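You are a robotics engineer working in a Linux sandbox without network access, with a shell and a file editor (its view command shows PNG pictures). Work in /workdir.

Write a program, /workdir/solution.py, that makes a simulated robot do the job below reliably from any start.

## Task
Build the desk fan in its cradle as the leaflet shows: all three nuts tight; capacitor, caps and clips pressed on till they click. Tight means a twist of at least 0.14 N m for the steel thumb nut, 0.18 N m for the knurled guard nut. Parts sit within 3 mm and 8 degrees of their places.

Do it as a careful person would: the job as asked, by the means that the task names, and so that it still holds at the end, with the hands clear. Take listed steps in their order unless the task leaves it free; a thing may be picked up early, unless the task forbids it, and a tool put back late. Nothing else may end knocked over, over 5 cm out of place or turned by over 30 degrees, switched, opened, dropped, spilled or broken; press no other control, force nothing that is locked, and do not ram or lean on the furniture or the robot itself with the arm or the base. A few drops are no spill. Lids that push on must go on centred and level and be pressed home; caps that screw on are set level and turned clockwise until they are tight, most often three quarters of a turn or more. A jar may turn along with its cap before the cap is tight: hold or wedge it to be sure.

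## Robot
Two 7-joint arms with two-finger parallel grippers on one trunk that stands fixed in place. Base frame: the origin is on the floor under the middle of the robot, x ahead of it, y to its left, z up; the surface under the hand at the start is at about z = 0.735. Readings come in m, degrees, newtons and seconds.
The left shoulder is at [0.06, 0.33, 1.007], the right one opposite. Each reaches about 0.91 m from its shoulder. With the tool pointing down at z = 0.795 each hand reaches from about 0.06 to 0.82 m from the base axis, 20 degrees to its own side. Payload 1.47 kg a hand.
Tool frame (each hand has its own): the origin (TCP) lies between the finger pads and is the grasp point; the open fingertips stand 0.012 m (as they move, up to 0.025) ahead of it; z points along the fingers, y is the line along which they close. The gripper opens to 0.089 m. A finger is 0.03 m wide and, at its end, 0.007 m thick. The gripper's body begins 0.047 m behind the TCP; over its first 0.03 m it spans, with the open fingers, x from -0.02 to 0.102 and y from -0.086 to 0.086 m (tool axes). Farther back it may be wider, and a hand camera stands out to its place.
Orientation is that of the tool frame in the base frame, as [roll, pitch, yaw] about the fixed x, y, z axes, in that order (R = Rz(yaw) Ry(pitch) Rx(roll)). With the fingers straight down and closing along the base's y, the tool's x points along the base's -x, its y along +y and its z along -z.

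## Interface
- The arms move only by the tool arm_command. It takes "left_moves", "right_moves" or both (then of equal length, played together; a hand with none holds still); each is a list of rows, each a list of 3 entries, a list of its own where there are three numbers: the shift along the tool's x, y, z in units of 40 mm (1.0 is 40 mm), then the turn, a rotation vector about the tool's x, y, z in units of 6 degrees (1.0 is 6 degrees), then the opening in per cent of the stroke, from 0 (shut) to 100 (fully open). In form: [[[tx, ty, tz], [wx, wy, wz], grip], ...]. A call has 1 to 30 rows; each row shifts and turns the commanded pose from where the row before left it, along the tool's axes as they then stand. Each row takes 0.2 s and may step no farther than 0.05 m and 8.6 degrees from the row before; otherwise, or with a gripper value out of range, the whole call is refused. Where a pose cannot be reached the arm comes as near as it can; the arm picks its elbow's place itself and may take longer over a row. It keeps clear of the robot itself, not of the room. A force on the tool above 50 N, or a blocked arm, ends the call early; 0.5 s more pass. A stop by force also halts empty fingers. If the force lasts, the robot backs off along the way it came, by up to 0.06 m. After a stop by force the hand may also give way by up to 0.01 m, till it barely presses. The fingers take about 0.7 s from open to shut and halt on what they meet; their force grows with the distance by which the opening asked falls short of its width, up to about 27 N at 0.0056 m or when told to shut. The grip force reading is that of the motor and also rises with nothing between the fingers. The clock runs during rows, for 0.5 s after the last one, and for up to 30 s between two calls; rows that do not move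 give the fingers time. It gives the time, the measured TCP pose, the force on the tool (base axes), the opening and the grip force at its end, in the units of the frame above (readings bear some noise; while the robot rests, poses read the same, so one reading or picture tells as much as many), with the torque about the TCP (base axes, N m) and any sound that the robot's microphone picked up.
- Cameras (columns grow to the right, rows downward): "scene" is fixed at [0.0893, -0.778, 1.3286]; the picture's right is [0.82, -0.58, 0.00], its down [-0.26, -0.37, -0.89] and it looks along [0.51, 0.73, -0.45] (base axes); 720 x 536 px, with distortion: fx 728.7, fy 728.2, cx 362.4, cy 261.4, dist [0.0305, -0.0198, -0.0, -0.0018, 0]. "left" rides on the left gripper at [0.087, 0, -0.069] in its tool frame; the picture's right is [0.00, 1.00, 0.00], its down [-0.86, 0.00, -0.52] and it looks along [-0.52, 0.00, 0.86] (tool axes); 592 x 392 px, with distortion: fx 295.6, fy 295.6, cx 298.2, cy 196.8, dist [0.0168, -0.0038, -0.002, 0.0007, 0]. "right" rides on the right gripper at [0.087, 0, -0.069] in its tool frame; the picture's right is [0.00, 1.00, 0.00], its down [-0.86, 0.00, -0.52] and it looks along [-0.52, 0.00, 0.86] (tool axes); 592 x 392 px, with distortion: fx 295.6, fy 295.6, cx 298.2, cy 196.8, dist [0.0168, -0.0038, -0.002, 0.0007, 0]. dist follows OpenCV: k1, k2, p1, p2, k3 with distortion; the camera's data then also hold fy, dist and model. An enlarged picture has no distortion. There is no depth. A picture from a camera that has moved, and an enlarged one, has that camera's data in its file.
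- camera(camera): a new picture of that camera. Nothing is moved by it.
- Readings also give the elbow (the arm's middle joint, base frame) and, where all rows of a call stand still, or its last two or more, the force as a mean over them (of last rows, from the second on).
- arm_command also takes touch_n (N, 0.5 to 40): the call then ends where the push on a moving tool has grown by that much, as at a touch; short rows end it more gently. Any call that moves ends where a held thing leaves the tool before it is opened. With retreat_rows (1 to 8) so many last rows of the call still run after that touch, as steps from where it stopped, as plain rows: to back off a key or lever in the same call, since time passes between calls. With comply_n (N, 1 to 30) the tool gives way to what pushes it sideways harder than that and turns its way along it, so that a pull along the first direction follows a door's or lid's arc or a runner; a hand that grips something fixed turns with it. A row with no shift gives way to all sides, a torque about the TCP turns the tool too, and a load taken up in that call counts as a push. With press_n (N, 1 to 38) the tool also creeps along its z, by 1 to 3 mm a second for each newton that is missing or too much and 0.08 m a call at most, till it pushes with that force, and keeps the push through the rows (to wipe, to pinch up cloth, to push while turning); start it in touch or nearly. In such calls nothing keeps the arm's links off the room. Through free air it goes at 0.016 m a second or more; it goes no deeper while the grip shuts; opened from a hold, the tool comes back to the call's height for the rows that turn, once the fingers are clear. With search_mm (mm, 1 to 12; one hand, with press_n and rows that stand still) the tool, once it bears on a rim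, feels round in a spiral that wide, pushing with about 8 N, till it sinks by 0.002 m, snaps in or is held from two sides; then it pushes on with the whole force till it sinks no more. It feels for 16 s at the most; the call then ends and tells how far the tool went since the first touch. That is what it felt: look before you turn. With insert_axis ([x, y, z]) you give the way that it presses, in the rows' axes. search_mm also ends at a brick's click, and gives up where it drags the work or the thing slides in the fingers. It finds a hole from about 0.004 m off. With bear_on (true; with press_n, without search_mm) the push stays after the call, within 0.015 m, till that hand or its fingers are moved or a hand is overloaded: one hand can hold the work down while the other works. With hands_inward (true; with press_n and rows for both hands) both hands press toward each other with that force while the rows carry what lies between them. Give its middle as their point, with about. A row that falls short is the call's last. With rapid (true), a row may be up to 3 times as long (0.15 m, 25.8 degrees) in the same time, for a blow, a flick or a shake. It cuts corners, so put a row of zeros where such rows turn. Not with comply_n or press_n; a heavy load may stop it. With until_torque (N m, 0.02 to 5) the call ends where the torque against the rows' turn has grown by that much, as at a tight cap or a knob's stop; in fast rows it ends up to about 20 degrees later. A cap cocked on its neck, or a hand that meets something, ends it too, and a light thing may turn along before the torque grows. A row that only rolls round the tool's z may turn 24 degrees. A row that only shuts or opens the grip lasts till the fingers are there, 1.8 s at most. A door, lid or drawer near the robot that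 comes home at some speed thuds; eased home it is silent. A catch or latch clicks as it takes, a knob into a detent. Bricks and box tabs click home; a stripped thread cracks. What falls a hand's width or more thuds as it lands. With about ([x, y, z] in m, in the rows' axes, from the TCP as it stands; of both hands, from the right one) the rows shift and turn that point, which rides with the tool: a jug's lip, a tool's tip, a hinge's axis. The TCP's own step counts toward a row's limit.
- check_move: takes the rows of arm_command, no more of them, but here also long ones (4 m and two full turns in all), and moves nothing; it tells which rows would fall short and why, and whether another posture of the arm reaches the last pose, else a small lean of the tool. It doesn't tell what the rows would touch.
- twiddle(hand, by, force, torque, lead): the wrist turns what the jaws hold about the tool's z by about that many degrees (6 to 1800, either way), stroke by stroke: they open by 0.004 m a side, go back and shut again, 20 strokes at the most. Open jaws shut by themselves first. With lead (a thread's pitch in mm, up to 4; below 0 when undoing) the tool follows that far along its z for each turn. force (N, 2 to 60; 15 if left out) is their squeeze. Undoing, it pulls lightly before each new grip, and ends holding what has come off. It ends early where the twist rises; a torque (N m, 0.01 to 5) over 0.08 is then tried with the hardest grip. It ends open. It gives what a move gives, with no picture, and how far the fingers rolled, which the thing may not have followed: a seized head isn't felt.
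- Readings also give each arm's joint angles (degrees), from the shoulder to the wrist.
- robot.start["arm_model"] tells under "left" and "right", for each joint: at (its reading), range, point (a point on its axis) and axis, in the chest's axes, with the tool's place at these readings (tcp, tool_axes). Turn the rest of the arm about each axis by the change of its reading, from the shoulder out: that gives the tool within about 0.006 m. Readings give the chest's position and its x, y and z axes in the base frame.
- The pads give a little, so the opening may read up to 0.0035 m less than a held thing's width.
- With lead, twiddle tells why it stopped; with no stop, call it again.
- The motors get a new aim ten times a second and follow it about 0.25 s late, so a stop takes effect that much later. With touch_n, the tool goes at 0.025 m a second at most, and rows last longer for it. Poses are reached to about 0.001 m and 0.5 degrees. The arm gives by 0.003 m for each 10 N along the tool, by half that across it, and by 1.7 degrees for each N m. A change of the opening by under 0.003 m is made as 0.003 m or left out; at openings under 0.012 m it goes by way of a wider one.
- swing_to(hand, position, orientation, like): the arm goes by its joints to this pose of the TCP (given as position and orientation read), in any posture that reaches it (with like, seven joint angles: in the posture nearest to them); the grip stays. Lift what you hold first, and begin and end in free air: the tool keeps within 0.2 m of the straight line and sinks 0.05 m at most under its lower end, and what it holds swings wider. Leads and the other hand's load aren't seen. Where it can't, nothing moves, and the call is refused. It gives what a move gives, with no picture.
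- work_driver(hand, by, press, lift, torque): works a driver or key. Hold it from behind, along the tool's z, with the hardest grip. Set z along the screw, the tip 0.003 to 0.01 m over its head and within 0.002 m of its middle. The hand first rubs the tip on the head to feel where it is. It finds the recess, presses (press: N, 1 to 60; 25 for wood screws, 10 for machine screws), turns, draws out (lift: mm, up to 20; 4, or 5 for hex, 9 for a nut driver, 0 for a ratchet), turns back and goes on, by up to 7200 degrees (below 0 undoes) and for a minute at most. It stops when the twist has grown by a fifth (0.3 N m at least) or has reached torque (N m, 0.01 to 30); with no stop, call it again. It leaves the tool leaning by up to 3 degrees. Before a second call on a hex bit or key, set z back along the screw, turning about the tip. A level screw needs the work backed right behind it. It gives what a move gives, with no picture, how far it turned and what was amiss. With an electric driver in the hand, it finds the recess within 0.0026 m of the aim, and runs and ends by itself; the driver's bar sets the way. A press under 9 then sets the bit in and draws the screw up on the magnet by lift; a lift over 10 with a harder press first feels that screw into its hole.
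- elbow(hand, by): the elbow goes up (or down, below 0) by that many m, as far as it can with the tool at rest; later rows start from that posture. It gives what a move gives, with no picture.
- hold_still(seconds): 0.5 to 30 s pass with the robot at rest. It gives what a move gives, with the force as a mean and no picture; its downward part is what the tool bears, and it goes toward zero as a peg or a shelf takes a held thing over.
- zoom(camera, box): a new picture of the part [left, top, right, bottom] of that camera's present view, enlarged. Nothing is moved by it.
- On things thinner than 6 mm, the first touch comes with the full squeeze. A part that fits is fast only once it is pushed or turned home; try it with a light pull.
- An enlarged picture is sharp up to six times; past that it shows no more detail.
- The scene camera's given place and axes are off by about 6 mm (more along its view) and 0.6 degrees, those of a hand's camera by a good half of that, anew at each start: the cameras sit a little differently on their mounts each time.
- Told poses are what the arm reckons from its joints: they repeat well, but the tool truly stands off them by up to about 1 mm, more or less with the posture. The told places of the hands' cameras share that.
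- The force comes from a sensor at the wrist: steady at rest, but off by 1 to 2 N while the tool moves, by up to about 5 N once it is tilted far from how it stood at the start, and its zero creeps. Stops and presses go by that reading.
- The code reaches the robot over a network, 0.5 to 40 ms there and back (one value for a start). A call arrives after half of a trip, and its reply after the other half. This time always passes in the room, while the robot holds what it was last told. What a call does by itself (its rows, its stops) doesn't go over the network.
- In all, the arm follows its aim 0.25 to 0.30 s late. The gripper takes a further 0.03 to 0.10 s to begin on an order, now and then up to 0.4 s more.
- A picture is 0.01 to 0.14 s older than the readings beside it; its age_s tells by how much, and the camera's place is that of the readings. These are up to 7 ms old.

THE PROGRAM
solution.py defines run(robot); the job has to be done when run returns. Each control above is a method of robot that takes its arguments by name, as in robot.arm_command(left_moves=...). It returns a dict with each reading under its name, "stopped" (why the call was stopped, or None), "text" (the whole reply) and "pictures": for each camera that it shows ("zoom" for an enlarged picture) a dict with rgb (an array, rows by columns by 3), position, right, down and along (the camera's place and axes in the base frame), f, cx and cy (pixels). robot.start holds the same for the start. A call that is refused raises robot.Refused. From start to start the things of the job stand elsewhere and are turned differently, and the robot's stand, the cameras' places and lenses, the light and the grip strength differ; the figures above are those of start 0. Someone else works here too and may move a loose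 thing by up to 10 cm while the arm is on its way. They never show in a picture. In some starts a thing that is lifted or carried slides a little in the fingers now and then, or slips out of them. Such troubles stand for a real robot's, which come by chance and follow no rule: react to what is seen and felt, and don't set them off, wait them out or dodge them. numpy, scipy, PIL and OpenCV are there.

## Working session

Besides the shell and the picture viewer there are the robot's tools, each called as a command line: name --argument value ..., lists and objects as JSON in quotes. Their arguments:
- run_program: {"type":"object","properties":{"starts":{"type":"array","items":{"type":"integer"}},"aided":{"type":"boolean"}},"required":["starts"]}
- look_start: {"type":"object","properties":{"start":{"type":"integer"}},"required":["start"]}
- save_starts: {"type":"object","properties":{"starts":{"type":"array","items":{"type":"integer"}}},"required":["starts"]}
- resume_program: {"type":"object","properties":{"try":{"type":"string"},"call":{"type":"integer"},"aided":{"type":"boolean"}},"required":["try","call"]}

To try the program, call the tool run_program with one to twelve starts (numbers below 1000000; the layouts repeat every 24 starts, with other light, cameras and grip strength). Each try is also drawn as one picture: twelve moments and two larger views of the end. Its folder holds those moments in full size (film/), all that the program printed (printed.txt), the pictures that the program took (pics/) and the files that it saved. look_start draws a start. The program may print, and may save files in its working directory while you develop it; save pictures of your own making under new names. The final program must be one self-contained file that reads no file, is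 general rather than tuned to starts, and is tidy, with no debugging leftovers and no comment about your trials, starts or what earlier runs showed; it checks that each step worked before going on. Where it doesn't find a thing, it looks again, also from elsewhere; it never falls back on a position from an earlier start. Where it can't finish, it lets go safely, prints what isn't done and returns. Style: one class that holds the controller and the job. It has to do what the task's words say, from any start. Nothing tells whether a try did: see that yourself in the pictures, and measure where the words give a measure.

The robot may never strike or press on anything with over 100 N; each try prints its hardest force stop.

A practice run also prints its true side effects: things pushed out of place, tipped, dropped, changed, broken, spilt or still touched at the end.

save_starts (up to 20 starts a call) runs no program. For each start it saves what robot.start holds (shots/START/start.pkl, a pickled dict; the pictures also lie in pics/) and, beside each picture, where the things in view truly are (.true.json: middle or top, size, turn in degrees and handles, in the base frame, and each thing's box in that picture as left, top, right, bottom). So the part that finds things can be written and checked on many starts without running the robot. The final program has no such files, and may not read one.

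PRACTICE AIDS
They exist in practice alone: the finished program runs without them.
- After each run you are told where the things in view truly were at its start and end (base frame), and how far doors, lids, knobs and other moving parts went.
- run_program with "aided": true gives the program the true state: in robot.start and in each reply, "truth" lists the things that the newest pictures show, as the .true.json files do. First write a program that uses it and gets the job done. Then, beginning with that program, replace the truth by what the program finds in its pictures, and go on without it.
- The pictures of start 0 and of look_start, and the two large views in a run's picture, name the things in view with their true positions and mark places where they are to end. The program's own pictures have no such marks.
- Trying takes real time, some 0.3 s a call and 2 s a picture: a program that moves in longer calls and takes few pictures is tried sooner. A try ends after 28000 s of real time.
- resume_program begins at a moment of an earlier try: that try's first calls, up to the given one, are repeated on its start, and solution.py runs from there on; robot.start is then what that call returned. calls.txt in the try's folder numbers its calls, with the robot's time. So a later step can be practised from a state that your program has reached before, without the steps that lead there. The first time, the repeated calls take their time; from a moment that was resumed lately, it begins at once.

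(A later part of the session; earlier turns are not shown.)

```bash
cd /workdir; grep -E "hunt|RETRIEVE|PRINT" runs/033_start77/log.txt | cut -c1-170; echo; cat /tmp/sb79.txt | tail -20; echo; cat /tmp/sb81.txt
```

```text
PRINT Setback: the fingers did not get down to the rotor.
  hunt1 rotor 5 10s 
  hunt2 rotor 1 3s 
  hunt3 rotor 5 21s 0.46 [ -75. -141.   17.] s90
  RETRIEVE rotor (array([ -75., -141.,   17.]), 90, 0.46) TRUE {}
PRINT Setback: the bronze bush has slipped out of the fingers.
  hunt4 bronze bush 5 9s 0.26 [ 0. -1. 25.] s1; 0.23 [ 64. -37.  23.] s90; 0.22 [64.  4. 23.] s90
  hunt5 bronze bush 5 4s 0.06 [-212.  349.    7.] s90; 0.00 [-226.  361.   10.] s60
PRINT Setback: the right hand did not get where it was sent.
  hunt6 bronze bush 16 4s 0.30 [ 0. -1. 26.] s2; 0.27 [76.  8. 23.] s90; 0.27 [ 386. -203.    7.] s90
  hunt7 bronze bush 5 3s 0.27 [-10.  33.  23.] s90; 0.22 [ 0.  0. 26.] s9; -0.23 [-6. 28. 12.] s36
  hunt8 bronze bush 5 2s 0.13 [76. 34. 23.] s90; 0.12 [65. 42. 23.] s90; 0.11 [65. 28. 23.] s90
  hunt9 bronze bush 5 3s 0.18 [ 386. -215.    7.] s90; -0.10 [ 386. -205.   -3.] s88
  hunt10 bronze bush 16 7s 0.34 [-64.  -1.  23.] s90; 0.30 [-388.   49.    7.] s90; 0.30 [-388.   21.    7.] s90
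  hunt11 bronze bush 5 4s 0.15 [-61.  -1.  23.] s90; 0.15 [-74.  -7.  24.] s90; 0.04 [-63. -12.  19.] s82
  hunt12 bronze bush 5 2s 0.11 [-393.   59.    7.] s90; 0.09 [-379.   53.    7.] s90
  hunt13 bronze bush 5 2s 0.11 [-393.   17.    7.] s90; 0.10 [-379.   16.    7.] s90; 0.01 [-390.    8.    1.] s49
  RETRIEVE bronze bush None TRUE {}
PRINT Setback: the bronze bush was not found.
  hunt14 bronze bush 16 5s 0.30 [ 0. -1. 27.] s2; 0.27 [76.  8. 23.] s90; 0.26 [ 388. -114.    7.] s90
  hunt15 bronze bush 5 5s 0.60 [-11.  33.  25.] s36; 0.23 [ 1.  0. 26.] s9
  RETRIEVE bronze bush (array([-11.,  33.,  25.]), 36, 0.6) TRUE {}
PRINT The fan is built.

630-    #598 arm_c r 2  t 1175.80 [ 593.1 -147.   998.2] F [-0.4, 0.6, -0.5] T -0.04 az -128 j3 -28 w 88.90 0.00  
--
795-  fit144 weigh_up badge cap sup 0.64 col 0.50 d [-0.1 -0.6 -0.2] [-0.1 -0.3  0. ] at [-95.  157.9  21.3] slant 0.20
796-    #753 arm_c r 17  t 1460.70 [ 640.5 -106.   944.4] F [-0.1, 0.8, -0.9] T 0.00 az 16 j3 -16 w 37.40 28.30  
797-    #754 arm_c r 1 {'touch_n': 10} t 1461.50 [ 640.8 -106.   939.5] F [-0.1, 0.9, -0.4] T 0.00 az 16 j3 -16 w 37.40 27.50  
798-  fit145 weigh_up badge cap sup 0.55 col 0.38 d [-0.8 -0.  -2. ] [-0.  -0.7 -0. ] at [  1.1   0.6 180.9] slant 0.51
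799-  fit146 sight front guard sup 0.37 col 0.31 d [0.8 0.4 1.8] [-0.  -0.   0.1] at [  0.4  -0.8 127.1] slant 0.00
800-    #757 arm_c r 1  t 1462.50 [ 641.9 -105.7  934.1] F [-0.1, 0.5, -0.4] T -0.01 az 16 j3 -19 w 37.40 27.50  
801-    #758 arm_c r 4 {'touch_n': 5} t 1463.90 [ 641.8 -105.4  927.4] F [0.0, 0.7, -0.1] T 0.00 az 16 j3 -19 w 37.40 28.10  
802-    #759 arm_c r 5 {'touch_n': 6} t 1465.50 [ 641.8 -106.9  914.7] F [-2.1, -0.4, 4.0] T 0.01 az 16 j3 -18 w 37.40 27.70  
803-  insert 17s height 155.32
804-    #760 arm_c r 5 {'press_n': 10} t 1467.10 [ 641.9 -106.9  914.6] F [-5.4, -1.7, 10.8] T 0.03 az 16 j3 -18 w 37.40 27.90  
805-    #761 arm_c r 5 {'press_n': 15} t 1468.70 [ 642.  -106.9  914.5] F [-7.8, -2.5, 15.0] T 0.03 az 16 j3 -18 w 37.40 28.00  
806-    #762 arm_c r 5 {'press_n': 20} t 1470.20 [ 642.1 -106.9  914.4] F [-10.5, -3.4, 20.5] T 0.03 az 16 j3 -18 w 37.40 28.00  
807-    #763 arm_c r 5 {'press_n': 26} t 1471.80 [ 642.2 -106.9  914.4] F [-13.3, -4.5, 26.1] T 0.03 az 16 j3 -18 w 37.40 27.70  
808-    #764 arm_c r 5 {'press_n': 32} t 1473.40 [ 642.2 -106.9  914.3] F [-16.9, -5.6, 32.9] T 0.04 az 16 j3 -18 w 37.40 28.20  
809:PRINT Setback: the badge cap did not click.
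810-    #765 arm_c r 5  t 1475.00 [ 642.2 -106.1  940.9] F [-0.6, 0.6, -0.6] T 0.00 az 16 j3 -18 w 37.40 27.50  
811-    #766 arm_c r 20  t 1479.60 [390.5 -78.6 782.5] F [0.0, 0.2, -0.4] T 0.01 az 16 j3 -11 w 37.40 27.50  
812-    #767 arm_c r 1 {'touch_n': 10} t 1480.60 [391.  -79.  772.1] F [-0.2, 0.5, -0.5] T 0.00 az 16 j3 -10 w 37.40 27.10  

670-  fit125 weigh_up guard clip sup 0.55 col 0.00 d [-0.1 -0.6 -0.1] [-0.  -0.5  0.1] at [ -3.2 219.5  19.8] slant 0.60
671-    #622 arm_c l 17  t 1169.10 [590.1 -60.1 930. ] F [-0.5, -1.1, 0.7] T -0.03 az -89 j3 14 w 14.80 28.20  
672-    #623 arm_c l 1 {'touch_n': 10} t 1170.10 [590.2 -59.8 919. ] F [-0.2, -0.6, 0.7] T -0.02 az -89 j3 14 w 14.80 28.00  
673-  fit126 weigh_up guard clip sup 0.51 col 0.00 d [ 0. -0. -0.] [-0.  -0.2  0. ] at [-95.2   0.1 155.1] slant 0.40
674-  fit127 sight rear guard sup 0.32 col 0.00 d [1.  0.6 0.2] [-0.  -0.  -0.2] at [ 0.6 -1.  96.2] slant 0.00
675-    #626 arm_c l 1  t 1171.10 [591.5 -59.3 916.5] F [-0.5, -1.2, 0.9] T -0.02 az -90 j3 14 w 14.80 28.00  
676-    #627 arm_c l 4 {'touch_n': 5} t 1172.50 [591.  -59.1 909.7] F [-0.3, -1.1, 0.7] T -0.03 az -90 j3 14 w 14.80 28.10  
677-    #628 arm_c l 5 {'touch_n': 6} t 1174.00 [590.5 -60.3 894.9] F [-1.5, -0.4, 4.4] T -0.01 az -90 j3 14 w 14.80 28.00  
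678-  insert 14s height 130.44
679-    #629 arm_c l 5 {'press_n': 10} t 1175.60 [590.6 -60.4 894.8] F [-4.3, 2.0, 10.5] T 0.01 az -90 j3 14 w 14.80 27.30  
680-    #630 arm_c l 5 {'press_n': 15} t 1177.20 [590.6 -60.5 894.6] F [-6.9, 3.9, 15.8] T 0.03 az -90 j3 14 w 14.80 28.10  
681-    #631 arm_c l 5 {'press_n': 20} t 1178.70 [590.6 -61.2 892.3] F [-5.9, 2.8, 17.9] T 0.03 az -90 j3 14 w 14.80 27.60  
682-    #632 arm_c l 5 {'press_n': 26} t 1180.30 [590.6 -62.2 888.8] F [-8.3, 4.1, 24.9] T 0.05 az -90 j3 14 w 14.80 28.60  
683-    #633 arm_c l 5 {'press_n': 32} t 1181.80 [590.7 -62.3 888.6] F [-11.8, 6.9, 32.8] T 0.09 az -90 j3 14 w 14.80 27.60  
684:PRINT Setback: the guard clip did not click.
685-    #634 arm_c l 5  t 1183.40 [589.7 -60.2 914. ] F [-0.2, -0.8, 0.8] T -0.03 az -90 j3 14 w 14.80 27.60  
686-    #635 arm_c l 15  t 1187.00 [370.3 -66.1 788.8] F [-0.2, -0.6, 0.6] T -0.03 az -90 j3 18 w 14.80 27.70  
687-    #636 arm_c l 1 {'touch_n': 10} t 1188.00 [370.8 -65.7 778.4] F [-0.1, -0.7, 0.8] T -0.03 az -90 j3 18 w 14.80 27.50  
```

```bash
cd /workdir; ls; wc -l src/*; cat dev/mk; cat dev/tail.py; cat dev/ed.py
```

```text
__pycache__
dev
leaflet.png
pics
runs
shots
solution.py
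src
start0
  105 src/a_head.py
  137 src/b_shape.py
  110 src/c_hand.py
  293 src/d_parts.py
  298 src/e_vision.py
  204 src/f_control.py
  256 src/g_look.py
  154 src/h_plan.py
  354 src/i_job.py
 1911 total
#!/bin/bash
# dev/mk [last] [run-dir checkpoint[:first]] [extra]
cd /workdir; cat src/*.py dev/tail.py > solution.py; python3 -m py_compile solution.py || exit 1
python3 - "$@" <<'P'
import sys,json,re
a=sys.argv[1:]; c={}
if a: c['last']=int(a[0])
if len(a)>2:
    k=a[2].split(':')
    c['ck']=f'/workdir/runs/{a[1]}/ck_{k[0]}.pkl'; c['first']=int(k[-1])
    print(re.findall(f'== checkpoint {k[0]} call.*',open(f'/workdir/runs/{a[1]}/log.txt').read()))
if len(a)>3: c['extra']=a[3]
import os
c.update(json.loads(os.environ.get('CFG','{}')))
open('/workdir/solution.py','a').write(f'_CFG = {c!r}\n')
P


# ======== dev tail
import pickle, json, os, time, traceback
cv2.setNumThreads(1)
np.set_printoptions(precision=1, suppress=True, linewidth=200)
_log = open('log.txt', 'w', buffering=1)
def L(*a): _log.write(' '.join(f'{x:.2f}' if isinstance(x, float) else str(x) for x in a) + '\n')
_K = {k.name: k for k in LOOSE + [CRADLE]}
class Spy:
    def __init__(s, r, n=0): s.r, s.n, s.start, s.Refused = r, n, r.start, r.Refused
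    def __getattr__(s, name):
        def call(**kw):
            s.n += 1
            out = getattr(s.r, name)(**kw)
            if out.get('truth') and name == 'zoom': _T.append(out['truth'])
            if name not in ('zoom', 'camera', 'check_move'):
                h = kw.get('hand') or ('left' if 'left_moves' in kw else 'right')
                opt = {k: v for k, v in kw.items() if k not in ('left_moves', 'right_moves', 'like', 'position', 'orientation', 'hand', 'insert_axis')}
                extra = {k: v for k, v in out.items() if k not in ('text', 'pictures', 'truth', 'clock', 'stopped', 'chest position', 'chest axes', 'stops so far') and not k.startswith(('left', 'right', 'stopped'))}
                L(f'    #{s.n}', name[:5], h[0], len(kw.get(h + '_moves', [])), opt or '', 't', out['clock'], np.array(out[h + '_position']) * 1000, 'F', out[h + '_contact_force'], 'T', out[h + '_ft_torque'][2], 'az', round(out[h + '_orientation'][2]), 'j3', round(out[h + '_joint angles'][2]), 'w', round(out[h + '_width'] * 1000, 1), out[h + '_gripper_force'], (out['stopped'] or '').replace('it sank and bears again, or is held from two sides', 'SANK').replace('the force on the tool changed by as much as was asked', 'TOUCH').split('; the commanded')[0], extra or '')
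                if name == 'twiddle': L('      ', ' | '.join(x for x in out['text'].split('\n') if not x.startswith(('left_', 'right_', 'chest', 'clock'))))
            elif out.get('heard'): L('HEARD in zoom', out['heard'])
            return out
        return call
class P(pickle.Pickler):
    def persistent_id(s, o): return o.name if isinstance(o, Record) and hasattr(o, 'spot') else None
class U(pickle.Unpickler):
    def persistent_load(s, n): return _K[n]
def checkpoint(b, name):
    for t in b.things: t.__dict__.pop('picture', None)
    d = {k: v for k, v in b.__dict__.items() if k not in ('robot', 'setbacks', 'get_bearings')}; d['n'] = b.robot.n
    P(open(f'ck_{name}.pkl', 'wb')).dump(d); L(f'== checkpoint {name} call {b.robot.n}')
_fit, _count, _B = fit, [0], [None]
def fit(pictures, shape, pose, freedom, reach=3.0, others=(), **kw):
    show = kw.pop('show', 0); out, sup = show or _fit(pictures, shape, pose, freedom, reach, others, **kw); kw['show'] = show
    if traceback.extract_stack()[-2].name not in ('likeness', 'hunt', '_ret', '<listcomp>', '<genexpr>', 'missing') or kw.pop('show', 0):
        ax = kw.get('axes', np.eye(3)); kind = next((k for k in _K.values() if k.shape is shape), None); _count[0] += 1
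        pv = apply(inverse(pose), kw['pivot']) if kw.get('pivot') is not None else shape.middle
        rel = apply(inverse(_B[0].cradle.pose), out[:3, 3]) * 1000
        L(f'  fit{_count[0]}', next(f.name for f in traceback.extract_stack()[::-1] if f.name not in ('fit', 'refit', 'best_fit', '_wu')), kind and kind.name, 'sup', float(sup), 'col', float(colour_share(pictures, kind, out, others)) if kind else '', 'd', (apply(out, pv) - apply(pose, pv)) @ ax * 1000, rotation_vector(out @ inverse(pose)) @ ax, 'at', rel, 'slant', float(slant(out)))
        p = pictures[-1]; im = p.rgb[:, :, ::-1].astype('u1').copy()
        for u in outline(p, shape, out, others)[1]: cv2.circle(im, tuple(int(a * 16) for a in u), 14, (255, 0, 255), -1, cv2.LINE_AA, 4)
        cv2.imwrite(f'f{_count[0]:03d}.jpg', im)
        P(open(f'f{_count[0]:03d}.pkl', 'wb')).dump(dict(pic={k: (v.astype('u1') if k == 'rgb' else v) for k, v in p.__dict__.items() if k not in ('tone', 'slopes', 'masks')}, kind=kind, pose=pose, out=out, others=[Record(kind=o.kind, pose=o.pose) for o in others], cradle=_B[0].cradle.pose))
    return out, sup
_best_fit = best_fit
def best_fit(pictures, shape, poses, *a, **k): return fit(pictures, shape, poses[0], *a, **k, show=_best_fit(pictures, shape, poses, *a, **k))
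_weigh = FanBuilder.weigh_up
def _wu(self, hand):
    t = self.load[hand]; h0 = t.held; t0 = time.time(); out = _weigh(self, hand); d = difference(h0, t.held)
    if not out or np.abs(d).max() > 2.5: L('  SLID', t.kind.name, out, float(t.support), d, f'{time.time() - t0:.0f}s')
    return out
FanBuilder.weigh_up = _wu
def _wrap(name, show):
    f = getattr(FanBuilder, name)
    def g(self, *a, **k):
        t0 = time.time(); out = f(self, *a, **k); L(' ', name, f'{time.time() - t0:.0f}s', *show(self, a, out)); return out
    setattr(FanBuilder, name, g)
_wrap('insert', lambda b, a, o: ['height', b.height(a[1].hand) * 1000])
_wrap('plan_relay', lambda b, a, o: [a[1].kind.name, o and (o.goal[:2, 3] * 1000, round(slant(o.goal)))])
_wrap('calibrate', lambda b, a, o: [a[0], o[:3, 3] * 1000, float(bearing(o[:3, 0])), b.mount[a[0]][:3, 3] * 1000, rotation_vector(b.mount[a[0]]).round(2).tolist()])
_wrap('reconcile', lambda b, a, o: [a[0], len(a[1]), b.bias[a[0]] * 1000, (b.camera[a[0]] - CAMERA)[:3, 3] * 1000, 'res', np.array([np.linalg.norm((q - p)[:3, 3] - b.bias[a[0]] - p[:3, :3] @ (b.camera[a[0]] - CAMERA)[:3, 3]) * 1000 for p, q in zip(a[1], a[2])])])
_ns = [0]
def _stock(b, a, o):
    _ns[0] += 1
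    P(open(f'survey{_ns[0]}.pkl', 'wb')).dump(dict(things=b.things, pics=[{k: (v.astype('u1') if k == 'rgb' else v) for k, v in p.__dict__.items() if k not in ('tone', 'slopes', 'masks')} for p in a[0]]))
    return ['; '.join(f'{t.kind.name} {t.score:.2f} {(centre(t)[:2] * 1000).round()} {slant(t.pose):.0f}' for t in b.things if not t.seated)]
_wrap('take_stock', _stock)
_T = []
def _dump(ps): return [{k: (v.astype('u1') if k == 'rgb' else v) for k, v in p.__dict__.items() if k not in ('tone', 'slopes', 'masks')} for p in ps]
_nh = [0]; _hunt = FanBuilder.hunt
def _h(self, pictures, kind, places):
    t0 = time.time(); out = _hunt(self, pictures, kind, places); _nh[0] += 1
    P(open(f'hunt{_nh[0]}.pkl', 'wb')).dump(dict(things=self.things, pics=_dump(pictures), kind=kind, places=places, out=out, truth=_truth(self, kind), lost=self.__dict__.get('_lost')))
    L(f'  hunt{_nh[0]}', kind.name, len(pictures), f'{time.time() - t0:.0f}s', '; '.join(f'{t.score:.2f} {(apply(inverse(self.cradle.pose), centre(t)) * 1000).round()} s{slant(t.pose):.0f}' for t in out[:3]))
    return out
FanBuilder.hunt = _h
def _truth(b, kind):
    word = {'rear guard': 'rear', 'front guard': 'front', 'guard nut': 'guard nut', 'guard clip': 'clip', 'badge cap': 'badge', 'spinner cap': 'spinner'}.get(kind.name, kind.name.split()[-1])
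    if kind is NUT: word = 'thumb nut'
    seen = {}
    for T in _T:
        for t in (T['things'] if isinstance(T, dict) else T):
            if word in t['name'] and all(np.linalg.norm(centre(o) - t['centre']) > 0.008 for o in b.things if o.kind is kind): seen = t
    return seen
_retrieve = FanBuilder.retrieve
def _ret(self, kind, pictures, *a):
    n = len(self.things); _retrieve(self, kind, pictures, *a)
    got = self.things.pop() if len(self.things) > n else None; t = _truth(self, kind)
    L('  RETRIEVE', kind.name, got and ((apply(inverse(self.cradle.pose), centre(got)) * 1000).round(), round(slant(got.pose)), round(float(got.score), 2)), 'TRUE', t and ((apply(inverse(self.cradle.pose), t['centre']) * 1000).round(), t.get('tilt'), t.get('yaw')))
    tilt = t and t.get('tilt', 0)
    if t and _cfg.get('help') and (not got or np.linalg.norm(centre(got) - t['centre']) > 0.006 or min(abs(slant(got.pose) - tilt), abs(180 - slant(got.pose) - tilt) + 999 * (not reversible(kind))) > 15):
        c = np.array(t['centre']) + (TABLE - 0.735) * UP; close = self.circle_round(c, max(kind.shape.radius + 0.012, 0.03)); others = self.others(Record(pose=frame(c)))
        R = [turn(tilt * heading(a)) @ turn(y * UP) for a in range(0, 360, 15)[:1 + 99 * (5 < tilt < 175)] for y in range(0, kind.period or 1, 10)]
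        S = best_seeds(close, kind, [frame(c - r @ kind.shape.middle, r) for r in R], np.zeros((1, 3)), 1.5 * MM)[:6]
        pose, sup = max([fit(close, kind.shape, s, [2, 2, 2, 3, 3, 8], 3, others) for s in S], key=lambda r: r[1])
        _nh[0] += 1; got = loose(kind, pose, sup); self.read_label(close, got)
        P(open(f'hunt{_nh[0]}.pkl', 'wb')).dump(dict(things=self.things, pics=_dump(close), kind=kind, places=[c], out=[got], truth=t))
        L(f'  HELPED hunt{_nh[0]}', float(sup), round(slant(got.pose)))
    if got: self.things.append(got)
FanBuilder.retrieve = _ret
_recover = FanBuilder.recover
def _rec(self, step):
    _T.clear(); self._lost = self.errand and self.errand.pose; _recover(self, step)
FanBuilder.recover = _rec
_play = FanBuilder.play; _rng = np.random.default_rng(); _drops = {}
def _pl(self, hand, rows, **options):
    load = self.load[hand]
    if load and _cfg.get('drop') and len(JOB) - len(self.steps_left()) >= _cfg.get('from', 0) and load.kind.name not in _cfg.get('spare', '') and not options and self.opening[hand] == 0 and all(np.ndim(r) for r in rows) and _drops.get(id(self.steps_left()[0]), 0) < _cfg.get('most', 1):
        near = [np.linalg.norm((r @ load.held - self.cradle.pose)[:2, 3]) < 0.04 + load.kind.shape.radius for r in rows]
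        hits = [k for k in range(len(rows)) if _rng.random() < _cfg['drop'] * (1 + _cfg.get('near', 0) * near[k])]
        if hits:
            k = hits[0]; key = id(self.steps_left()[0]); _drops[key] = _drops.get(key, 0) + 1
            L('  DROP', load.kind.name, 'at', (apply(inverse(self.cradle.pose), (rows[k] @ load.held)[:3, 3]) * 1000).round(), 'row', k, 'of', len(rows))
            part, steps, before = rows[:k + 3], [], self.aim[hand]
            for j, row in enumerate(part + [part[-1]] * 2):
                st = inverse(before) @ row; before = row
                steps.append([(st[:3, 3] / 0.04).tolist(), (rotation_vector(st) / 6).tolist(), 100 * (load.width + 0.008) / STROKE if j >= k else 0.0])
            while steps: self.note(self.robot.arm_command(**{hand + '_moves': steps[:30]})); steps = steps[30:]
            self.aim[hand] = before; self.load[hand] = None; _play(self, hand, [shifted(before, 0.01 * UP)]); load.pose = before @ load.held
            raise RuntimeError(f'the {load.kind.name} was dropped on purpose')
    return _play(self, hand, rows, **options)
FanBuilder.play = _pl
_print = print
def print(*a): L('PRINT', *a); _print(*a)
_take = FanBuilder.take
def _t(self, thing, o):
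    L(' take', thing.kind.name, centre(thing) * 1000, (o.hand, round(float(o.cost), 1), o.way.tilt, o.way.offset, float(o.way.floor * 1000), 'open', round(o.opening * 1000), 'az', round(attitude(thing.pose @ o.grip)[1]), round(attitude(o.goal @ o.grip)[1])))
    return _take(self, thing, o)
FanBuilder.take = _t
_persist = FanBuilder.persist
def _p(self, step):
    i = next(k for k, s in enumerate(JOB) if s is step)
    if i < _cfg.get('first', 0) or i >= _cfg.get('last', 99): return
    if not _cfg.get('ck') and i == 0: checkpoint(self, 0)
    L('STEP', i, step.kind.name, 'clock', self.reading['clock'], 'real', round(time.time() - _t0))
    try: _persist(self, step)
    except RuntimeError as e:
        if not _cfg.get('skip') or among(step.kind, STATOR, ROTOR, BELL): raise
        L('SKIPPED', e); self.empty_hand(); t = self.part_for(step, self.things)
        if t: self.things = [o for o in self.things if o is not t]
        self.things.append(Record(kind=step.kind, pose=self.cradle.pose @ step.seat, seated=True)); self.errand = None
    checkpoint(self, i + 1)
FanBuilder.persist = _p
def run(robot):
    global _cfg, _t0
    cfg = _cfg = _CFG; _t0 = time.time()
    if cfg.get('ck'):
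        d = U(open(cfg['ck'], 'rb')).load(); b = FanBuilder.__new__(FanBuilder); n = d.pop('n'); b.setbacks = (RuntimeError, ValueError, robot.Refused); b.secured = b.way_out = None; b.tried = {h: [] for h in HANDS}; b.twist = 0.0; b.camera = dict.fromkeys(HANDS, CAMERA); b.barred = []; b.__dict__.update(d); b.robot = Spy(robot, n); b.tool = {}; b.note(robot.start if 'left_position' in robot.start else b.reading)
        b.get_bearings = lambda: b.__dict__.pop('get_bearings')
    else: b = FanBuilder(Spy(robot))
    _B[0] = b
    try:
        if cfg.get('extra'): exec(open(cfg['extra']).read(), dict(globals(), b=b))
        else: b.build()
    except Exception:
        L(traceback.format_exc()); _print(traceback.format_exc()[-300:])
    L('END clock', b.reading['clock'], 'real', round(time.time() - _t0))
def sub(p,a,b):
    p='/workdir/'+(p if '/' in p else __import__('glob').glob(f'src/{p}_*',root_dir='/workdir')[0]); s=open(p).read(); assert a in s,(p,a); open(p,'w').write(s.replace(a,b))
def cut(p,a,z,b):
    p='/workdir/'+(p if '/' in p else __import__('glob').glob(f'src/{p}_*',root_dir='/workdir')[0]); s=open(p).read(); i=s.index(a); j=s.index(z,i+1) if z else len(s); open(p,'w').write(s[:i]+b+s[j:])
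```

```bash
cd /workdir; cat src/i_job.py
```

```text
    # ------------------------------------------------------------ taking and placing

    def others(self, thing):
        return [other for other in self.things
                if other is not thing and np.linalg.norm((other.pose - thing.pose)[:3, 3]) < 0.22]

    def seated(self, kind):
        return next(thing for thing in self.things if thing.kind is kind and thing.seated)

    def refit(self, pictures, thing, freedom, reach, least=0.32, yaws=(0,), **options):
        """Measures a thing anew, close to where it was; tells whether the pictures show it there."""
        others, poses = self.others(thing), [thing.pose @ spun(yaw) for yaw in yaws]
        pose, support = best_fit(pictures, thing.kind.shape, poses, freedom, reach, others, **options)
        shown = support / thing.kind.clarity > least - 0.15 * colour_share(pictures, thing.kind, pose, others)
        if shown:
            thing.pose = pose
        return shown

    def take(self, thing, plan):
        """Grips a thing as planned, after close looks at it; a second try at one place does without a clear view."""
        hand, kind, grip = plan.hand, thing.kind, thing.pose @ plan.grip
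        self.take_turn(hand)
        again = any(np.linalg.norm((grip - tried)[:3, 3]) < 0.04 for tried in self.tried[hand])
        self.tried[hand].append(grip)
        hover, wide = shifted(grip, plan.back), min(plan.opening + 0.02, STROKE)
        cramped = self.crowding(hover, wide, wide, self.obstacles(self.things, thing))
        self.opening[hand] = plan.opening if cramped else wide
        self.travel(hand, hover)
        self.errand, self.way_out = thing, hover if plan.back[:2].any() else None
        level = [3, 3, 0.5, 0, 0, 3 * (kind.period > 0 or 45 < slant(thing.pose) < 135)]
        if not self.refit([self.look_at(hand, kind, thing.pose)], thing, level, 4) and not again:
            raise RuntimeError(f"the {kind.name} is not where it was")
        self.opening[hand] = plan.opening
        self.move(hand, shifted(thing.pose @ plan.grip, plan.back / 3), step=0.012, touch_n=10)
        self.aim[hand] = self.tool[hand]
        touched = self.move(hand, thing.pose @ plan.grip, step=0.005, touch_n=6)
        if self.off(hand, thing.pose @ plan.grip) > (2.5 if touched else 3.5) * MM:
            raise RuntimeError(f"the fingers did not get down to the {kind.name}")
        if touched:
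            self.rise(hand, 1.2 * MM)
        if not self.refit([self.look_at(hand, kind, thing.pose)], thing, level, 1.5) and not again:
            raise RuntimeError(f"the {kind.name} is not between the fingers")
        self.play(hand, [0.0])
        gap = underside(thing) - TABLE
        thing.overrated = gap if gap < 3.5 * MM else 0
        thing.held, thing.width, thing.support = inverse(self.tool[hand]) @ thing.pose, self.width(hand), 0.5
        if not -4.5 * MM < thing.width - plan.way.width < 2 * MM:
            self.play(hand, [plan.opening])
            raise RuntimeError(f"the fingers did not close on the {kind.name}")
        self.load[hand] = thing

    def back_out(self, hand):
        """Takes a hand that has slipped in aslant out again."""
        way_out, self.way_out = self.way_out, None
        if way_out is not None:
            self.move(hand, way_out, step=0.008)

    def lift(self, hand):
        """Lifts the load; a rotor that was lying gets room to swing down."""
        load = self.load[hand]
        self.back_out(hand)
        self.rise(hand, 0.02, step=0.007)
        if load.kind is ROTOR and slant(load.pose) > 45 and load.width < 0.02:
            self.move(hand, self.within_reach(hand, shifted(self.aim[hand], 0.06 * UP), ARM_LENGTH), step=0.02)
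        self.weigh_up(hand)

    def weigh_up(self, hand):
        """Measures how the load sits in the fingers; tells whether it is seen there."""
        thing, kind = self.load[hand], self.load[hand].kind
        picture = self.look_at(hand, kind, self.tool[hand] @ thing.held)
        thing.pose, axes, pivot = picture.tool @ thing.held, picture.tool[:3, :3], apply(picture.tool, 0.02 * UP)
        pose, support = fit([picture], kind.shape, thing.pose, [0.6, 1, 0.6, 0.7, 1.5, 1], 2, axes=axes, pivot=pivot)
        origin = thing.pose
        for again in (False, True):
            if support < min(thing.support - 0.1, 0.45) or (kind is ROTOR and not again):
                starts = [shifted(turned(origin @ spun(yaw), pitch * axes[:, 1], pivot), axes @ (x, 0, z) * MM)
                          for x, z, pitch, yaw in slides(kind)]
                slid = max((fit([picture], kind.shape, start, [2, 1, 3, 2, 6, 5], 5, axes=axes, pivot=pivot)
                            for start in starts), key=lambda result: result[1])
                if slid[1] < support + 0.03:
                    break
                origin, (pose, support) = slid[0], slid
        seen = support > 0.3 * kind.clarity
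        if seen:
            thing.pose, thing.held, thing.support = pose, inverse(picture.tool) @ pose, support
        return seen

    def tool_for(self, hand, goal):
        """The tool pose that brings the load to a pose."""
        return goal @ inverse(self.load[hand].held)

    def height(self, hand):
        """How high the base of the load is above the bench."""
        load = self.load[hand]
        return (self.tool[hand] @ load.held)[2, 3] - load.overrated - TABLE

    def let_go(self, hand, opening):
        self.load[hand] = None
        self.play(hand, [opening])

    def set_down(self, hand, goal, opening):
        """Sets the load down on the bench; a place where that fails is not used again."""
        thing, middle = self.load[hand], apply(goal, self.load[hand].kind.shape.middle)
        self.barred.append(middle)
        self.travel(hand, shifted(self.tool_for(hand, goal), 0.014 * UP))
        self.weigh_up(hand)
        self.move(hand, shifted(self.tool_for(hand, goal), -1 * MM * UP), step=0.003, touch_n=3)
        self.let_go(hand, opening)
        self.barred.pop()
        settled = turned(goal, -lean(goal[:3, 2]), middle) if slant(goal) < 45 else goal
        thing.pose = shifted(settled, (centre(thing) - middle) * (1, 1, 0))
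        thing.pose[2, 3] -= underside(thing) - TABLE
        self.rise(hand, HOVER)

    def sight(self, hand, step):
        """How the part that carries the peg or hole stands off its due place, as this camera has it from here."""
        host = self.seated(step.host)
        mouth = apply(self.seat(step), (step.entry - step.seat[2, 3]) * UP)
        picture = self.look(hand, mouth, max(step.kind.shape.radius + 0.015, 0.05))
        play = [1, 1, 0] if host.kind is ROTOR else [0, 0, 0.3 if host is self.cradle else 1.5]
        pose, support = fit([picture], host.kind.shape, host.pose, [1, 1, 0.4] + play, 3, self.others(host),
                            pivot=host.pose[:3, 3])
        return pose @ inverse(host.pose) if support > 0.25 else np.eye(4)

    def lower(self, step, plan):
        """Brings the load over its peg or hole and lowers it till it bears."""
        hand, drift = plan.hand, np.eye(4)

        def at(height):
            level = TABLE + height + self.load[hand].overrated
            place = np.r_[apply(drift, np.r_[plan.goal[:2, 3], level])[:2], level]
            tool = self.tool_for(hand, frame(place, turn(bearing(drift[:3, 0]) * UP) @ plan.goal[:3, :3]))
            if 180 - slant(tool) > abs(plan.way.tilt) + 22:
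                raise RuntimeError(f"the {step.kind.name} has turned too far in the fingers")
            return tool

        self.travel(hand, at(step.entry + CLEARANCE))
        if not self.weigh_up(hand):
            raise RuntimeError(f"the {step.kind.name} is not seen in the fingers")
        drift = self.sight(hand, step)
        self.move(hand, at(step.entry + 0.011))
        if not self.move(hand, at(step.entry + 4 * MM), step=2 * MM, touch_n=5):
            self.aim[hand] = self.tool[hand]
            count = int((step.entry - step.release) / 0.004) + 4
            heights = np.linspace(step.entry + 4 * MM, step.release - 3 * MM, count)
            self.play(hand, [at(height) for height in heights[1:]], touch_n=6)

    def insert(self, step, plan):
        """Takes the load to its seat, feeling for the way in where it catches."""
        hand, self.clicked = plan.hand, False
        on_peg = self.depth(step, self.load[hand]) < np.inf
        if not on_peg:
            self.lift(hand)
        for attempt in range(3 + on_peg):
            if attempt or not on_peg:
                self.lower(step, plan)
            if self.height(hand) > step.release + 2.5 * MM:
                self.press(hand, 8, search_mm=3)
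            if self.height(hand) < step.release + 2.5 * MM:
                return
            self.rise(hand, step.entry + CLEARANCE - self.height(hand), step=0.008)
        raise RuntimeError(f"the {step.kind.name} would not go home")

    def press(self, hand, force, rows=2, **options):
        """Presses straight down."""
        down = -self.aim[hand][2, :3]
        self.play(hand, [self.aim[hand]] * rows, press_n=force, insert_axis=down.tolist(), **options)

    def click_home(self, step, hand):
        for force in (10, 15, 20, 26, 32):
            if not self.clicked:
                self.press(hand, force, rows=5)
        if not self.clicked:
            raise RuntimeError(f"the {step.kind.name} did not click")

    def screw(self, step, hand):
        """Turns a nut down in strokes of the wrist that keep the fingers' links off the rotor's shaft.

        The pads slip on a nut not far above its due torque, so the last strokes ask for less and less of a margin.
        """
        kind, seat, shoulder = step.kind, self.seat(step), self.shoulder[hand]
        tips = seat[:3, 3] + 5 * MM * UP
        grips = [frame(tips + tip_reach(kind.width) * UP, seat[:3, :3] @ tool_axes(side)) for side in (0, 180)]
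        middle = min(grips, key=lambda grip: abs(wrist_turn(shoulder, grip)))
        leaning = np.degrees(max(stretch(shoulder, middle) - ARM_LENGTH + 0.01, 0) / WRIST_BACK)
        middle = turned(middle, leaning * heading(bearing(wrist_line(shoulder, middle)) - 90), tips)
        opening = kind.width + 5 * MM

        def stroke(start, end, pace):
            return [middle @ spun(angle) for angle in np.linspace(start, end, int(abs(end - start) / pace) + 2)]

        def angle():
            return bearing((inverse(middle) @ self.aim[hand])[:3, 0])

        def regrip():
            self.play(hand, [opening] + stroke(angle(), -65, 23)[1:] + [0.0])
            if self.width(hand) < kind.width - 4.5 * MM:
                raise RuntimeError(f"the {kind.name} is not on its thread")

        self.load[hand] = None
        self.play(hand, [opening] + self.line(hand, self.aim[hand], middle, step=0.005))
        self.aim[hand] = shifted(self.aim[hand], (self.tool[hand] - self.aim[hand])[:3, 3] / 2)
        self.move(hand, middle, step=0.005)
        for _ in range(32):
            regrip()
            if self.play(hand, stroke(-65, 65, 23)[1:], until_torque=0.11):
                for margin in (1.4, 1.3, 1.2, 1.1):
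                    regrip()
                    if self.play(hand, stroke(-65, 35, 4)[1:], until_torque=margin * step.finish):
                        return self.play(hand, [opening] + stroke(angle(), 0, 23)[1:])
        raise RuntimeError(f"the {kind.name} does not get tight")

    # ------------------------------------------------------------ the job

    def relay(self, thing, plan):
        self.take(thing, plan)
        self.lift(plan.hand)
        self.set_down(plan.hand, plan.goal, plan.opening)
        if not self.refit([self.look_at(plan.hand, thing.kind, thing.pose)], thing, [3, 3, 0.5, 0, 0, 3], 3):
            raise RuntimeError(f"the {thing.kind.name} did not stay as it was set down")
        self.errand = None

    def lay_out(self):
        """Moves the parts that could not be taken to their seats when their turn comes, while there is still room."""
        for step, thing, scene in self.foresee():
            for _ in range(4):
                thing.ready = thing.ready or self.plan_step(step, thing, thing.pose, scene) is not None
                plan = None if thing.ready else self.plan_relay(step, thing, self.things, scene)
                if plan is None:
                    break
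                self.relay(thing, plan)

    def make_room(self, step, thing):
        """Moves away a part that keeps the hand from a thing."""
        tree, rest = cKDTree(apply(thing.pose, thing.kind.shape.skin)), self.things
        near = [(tree.query(apply(other.pose, other.kind.shape.skin))[0].min(), later, other, scene)
                for later, other, scene in self.foresee() if other is not thing]
        for _, later, other, scene in sorted(near, key=lambda entry: entry[0])[:3]:
            rest = without(rest, other)
            if self.plan_step(step, thing, thing.pose, rest) or self.plan_relay(step, thing, rest, rest):
                plan = self.plan_relay(later, other, self.things, scene)
                if plan:
                    return self.relay(other, plan)
        self.errand = thing
        raise RuntimeError(f"there is no room to take the {thing.kind.name}")

    def prepare(self, step):
        """A step's part and the plan for it, after moving whatever has to be moved first."""
        for _ in range(5):
            self.lay_out()
            thing = self.part_for(step, self.things)
            if thing is None:
                raise RuntimeError(f"the {step.kind.name} was not found")
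            plan = self.plan_step(step, thing, thing.pose, self.things)
            if plan:
                return thing, plan
            if not thing.ready:
                self.make_room(step, thing)
            thing.ready = False
        raise RuntimeError(f"there is no way to take the {step.kind.name} to its seat")

    def fit_part(self, step):
        """Takes a step's part to its seat, makes it fast, and looks whether it sits there."""
        kind, thing = step.kind, self.part_for(step, self.things)
        if thing and (not step.finish or self.secured is step) and self.depth(step, thing) < SEATED:
            return self.book(step, thing)
        if kind is FRONT_GUARD:
            self.measure_twist()
        thing, plan = self.prepare(step)
        hand = plan.hand
        self.take(thing, plan)
        self.insert(step, plan)
        if step.finish == "click":
            self.click_home(step, hand)
        if step.finish in (None, "click"):
            self.let_go(hand, plan.opening)
        else:
            self.screw(step, hand)
        self.secured = step
        self.rise(hand, 0.05)
        thing.pose = shifted(plan.goal, (step.seat[2, 3] - step.release) * UP)
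        picture = self.look_at(hand, kind, thing.pose)
        seen = self.refit([picture], thing, [0.6, 0.6, 3, 2, 2, 2], 3, 0.44, twists(kind), pivot=thing.pose[:3, 3])
        if not seen or self.depth(step, thing) > SEATED:
            raise RuntimeError(f"the {kind.name} is not seen on its seat")
        self.book(step, thing)

    def book(self, step, thing):
        """Counts a part as fitted."""
        thing.pose = upright(self.seat(step)[:3, 3], bearing(thing.pose[:3, 0]))
        thing.seated, self.errand, self.tried = True, None, {hand: [] for hand in HANDS}

    def empty_hand(self):
        """Sets down what the working hand still holds, and lifts the hand clear."""
        hand = self.working
        if hand is None:
            return
        thing = self.load[hand]
        if not thing and self.opening[hand] == 0 and self.width(hand) > 2 * MM:
            self.play(hand, [self.width(hand) + 6 * MM])
        self.back_out(hand)
        self.rise(hand, 0.05)
        if thing:
            swing, azimuth = attitude(self.tool[hand])
            tool = self.tool[hand] if np.linalg.norm(swing) < 30 else frame(axes=tool_axes(azimuth))
            body, pose = apply(tool, self.body(hand)), tool @ thing.held
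            foot = np.r_[apply(pose, thing.kind.shape.middle)[:2], body[:, 2].min() - TABLE]
            goals = [shifted(pose, spot - foot) for spot in self.free_spots(thing)]
            goal = min(goals, key=lambda goal: self.strain(hand, self.tool_for(hand, goal)[None], HOVER)[0])
            self.set_down(hand, goal, thing.width + 0.01)

    def recover(self, step):
        """After a setback: empties the hand, and finds the part that was being handled and any that it has moved."""
        self.empty_hand()
        lost = self.errand
        if lost:
            self.things = without(self.things, lost)
            pictures = self.circle_round(np.r_[centre(lost)[:2], (TABLE + centre(lost)[2]) / 2], 0.13)
            moved = [thing for thing in self.things if not thing.seated and self.missing(pictures, thing)]
            self.things, self.errand = without(self.things, *moved), None
            for thing in [lost] + moved:
                self.retrieve(thing.kind, pictures, thing)
        elif not self.part_for(step, self.things):
            self.retrieve(step.kind, [])

    def persist(self, step):
        """Does a step, with new tries after setbacks."""
        for attempt in range(8):
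            try:
                if attempt:
                    self.recover(step)
                return self.fit_part(step)
            except self.setbacks as setback:
                print(f"Setback: {setback}.")
        raise RuntimeError(f"the {step.kind.name} could not be fitted")

    def build(self):
        try:
            self.get_bearings()
            for step in JOB:
                self.persist(step)
            print("The fan is built.")
        except self.setbacks as failure:
            print(f"Stopped: {failure}. Not fitted:", ", ".join(step.kind.name for step in self.steps_left()))
        for last_move in (self.empty_hand, self.withdraw):
            try:
                last_move()
            except self.setbacks as setback:
                print(f"Setback: {setback}.")


def run(robot):
    FanBuilder(robot).build()
```

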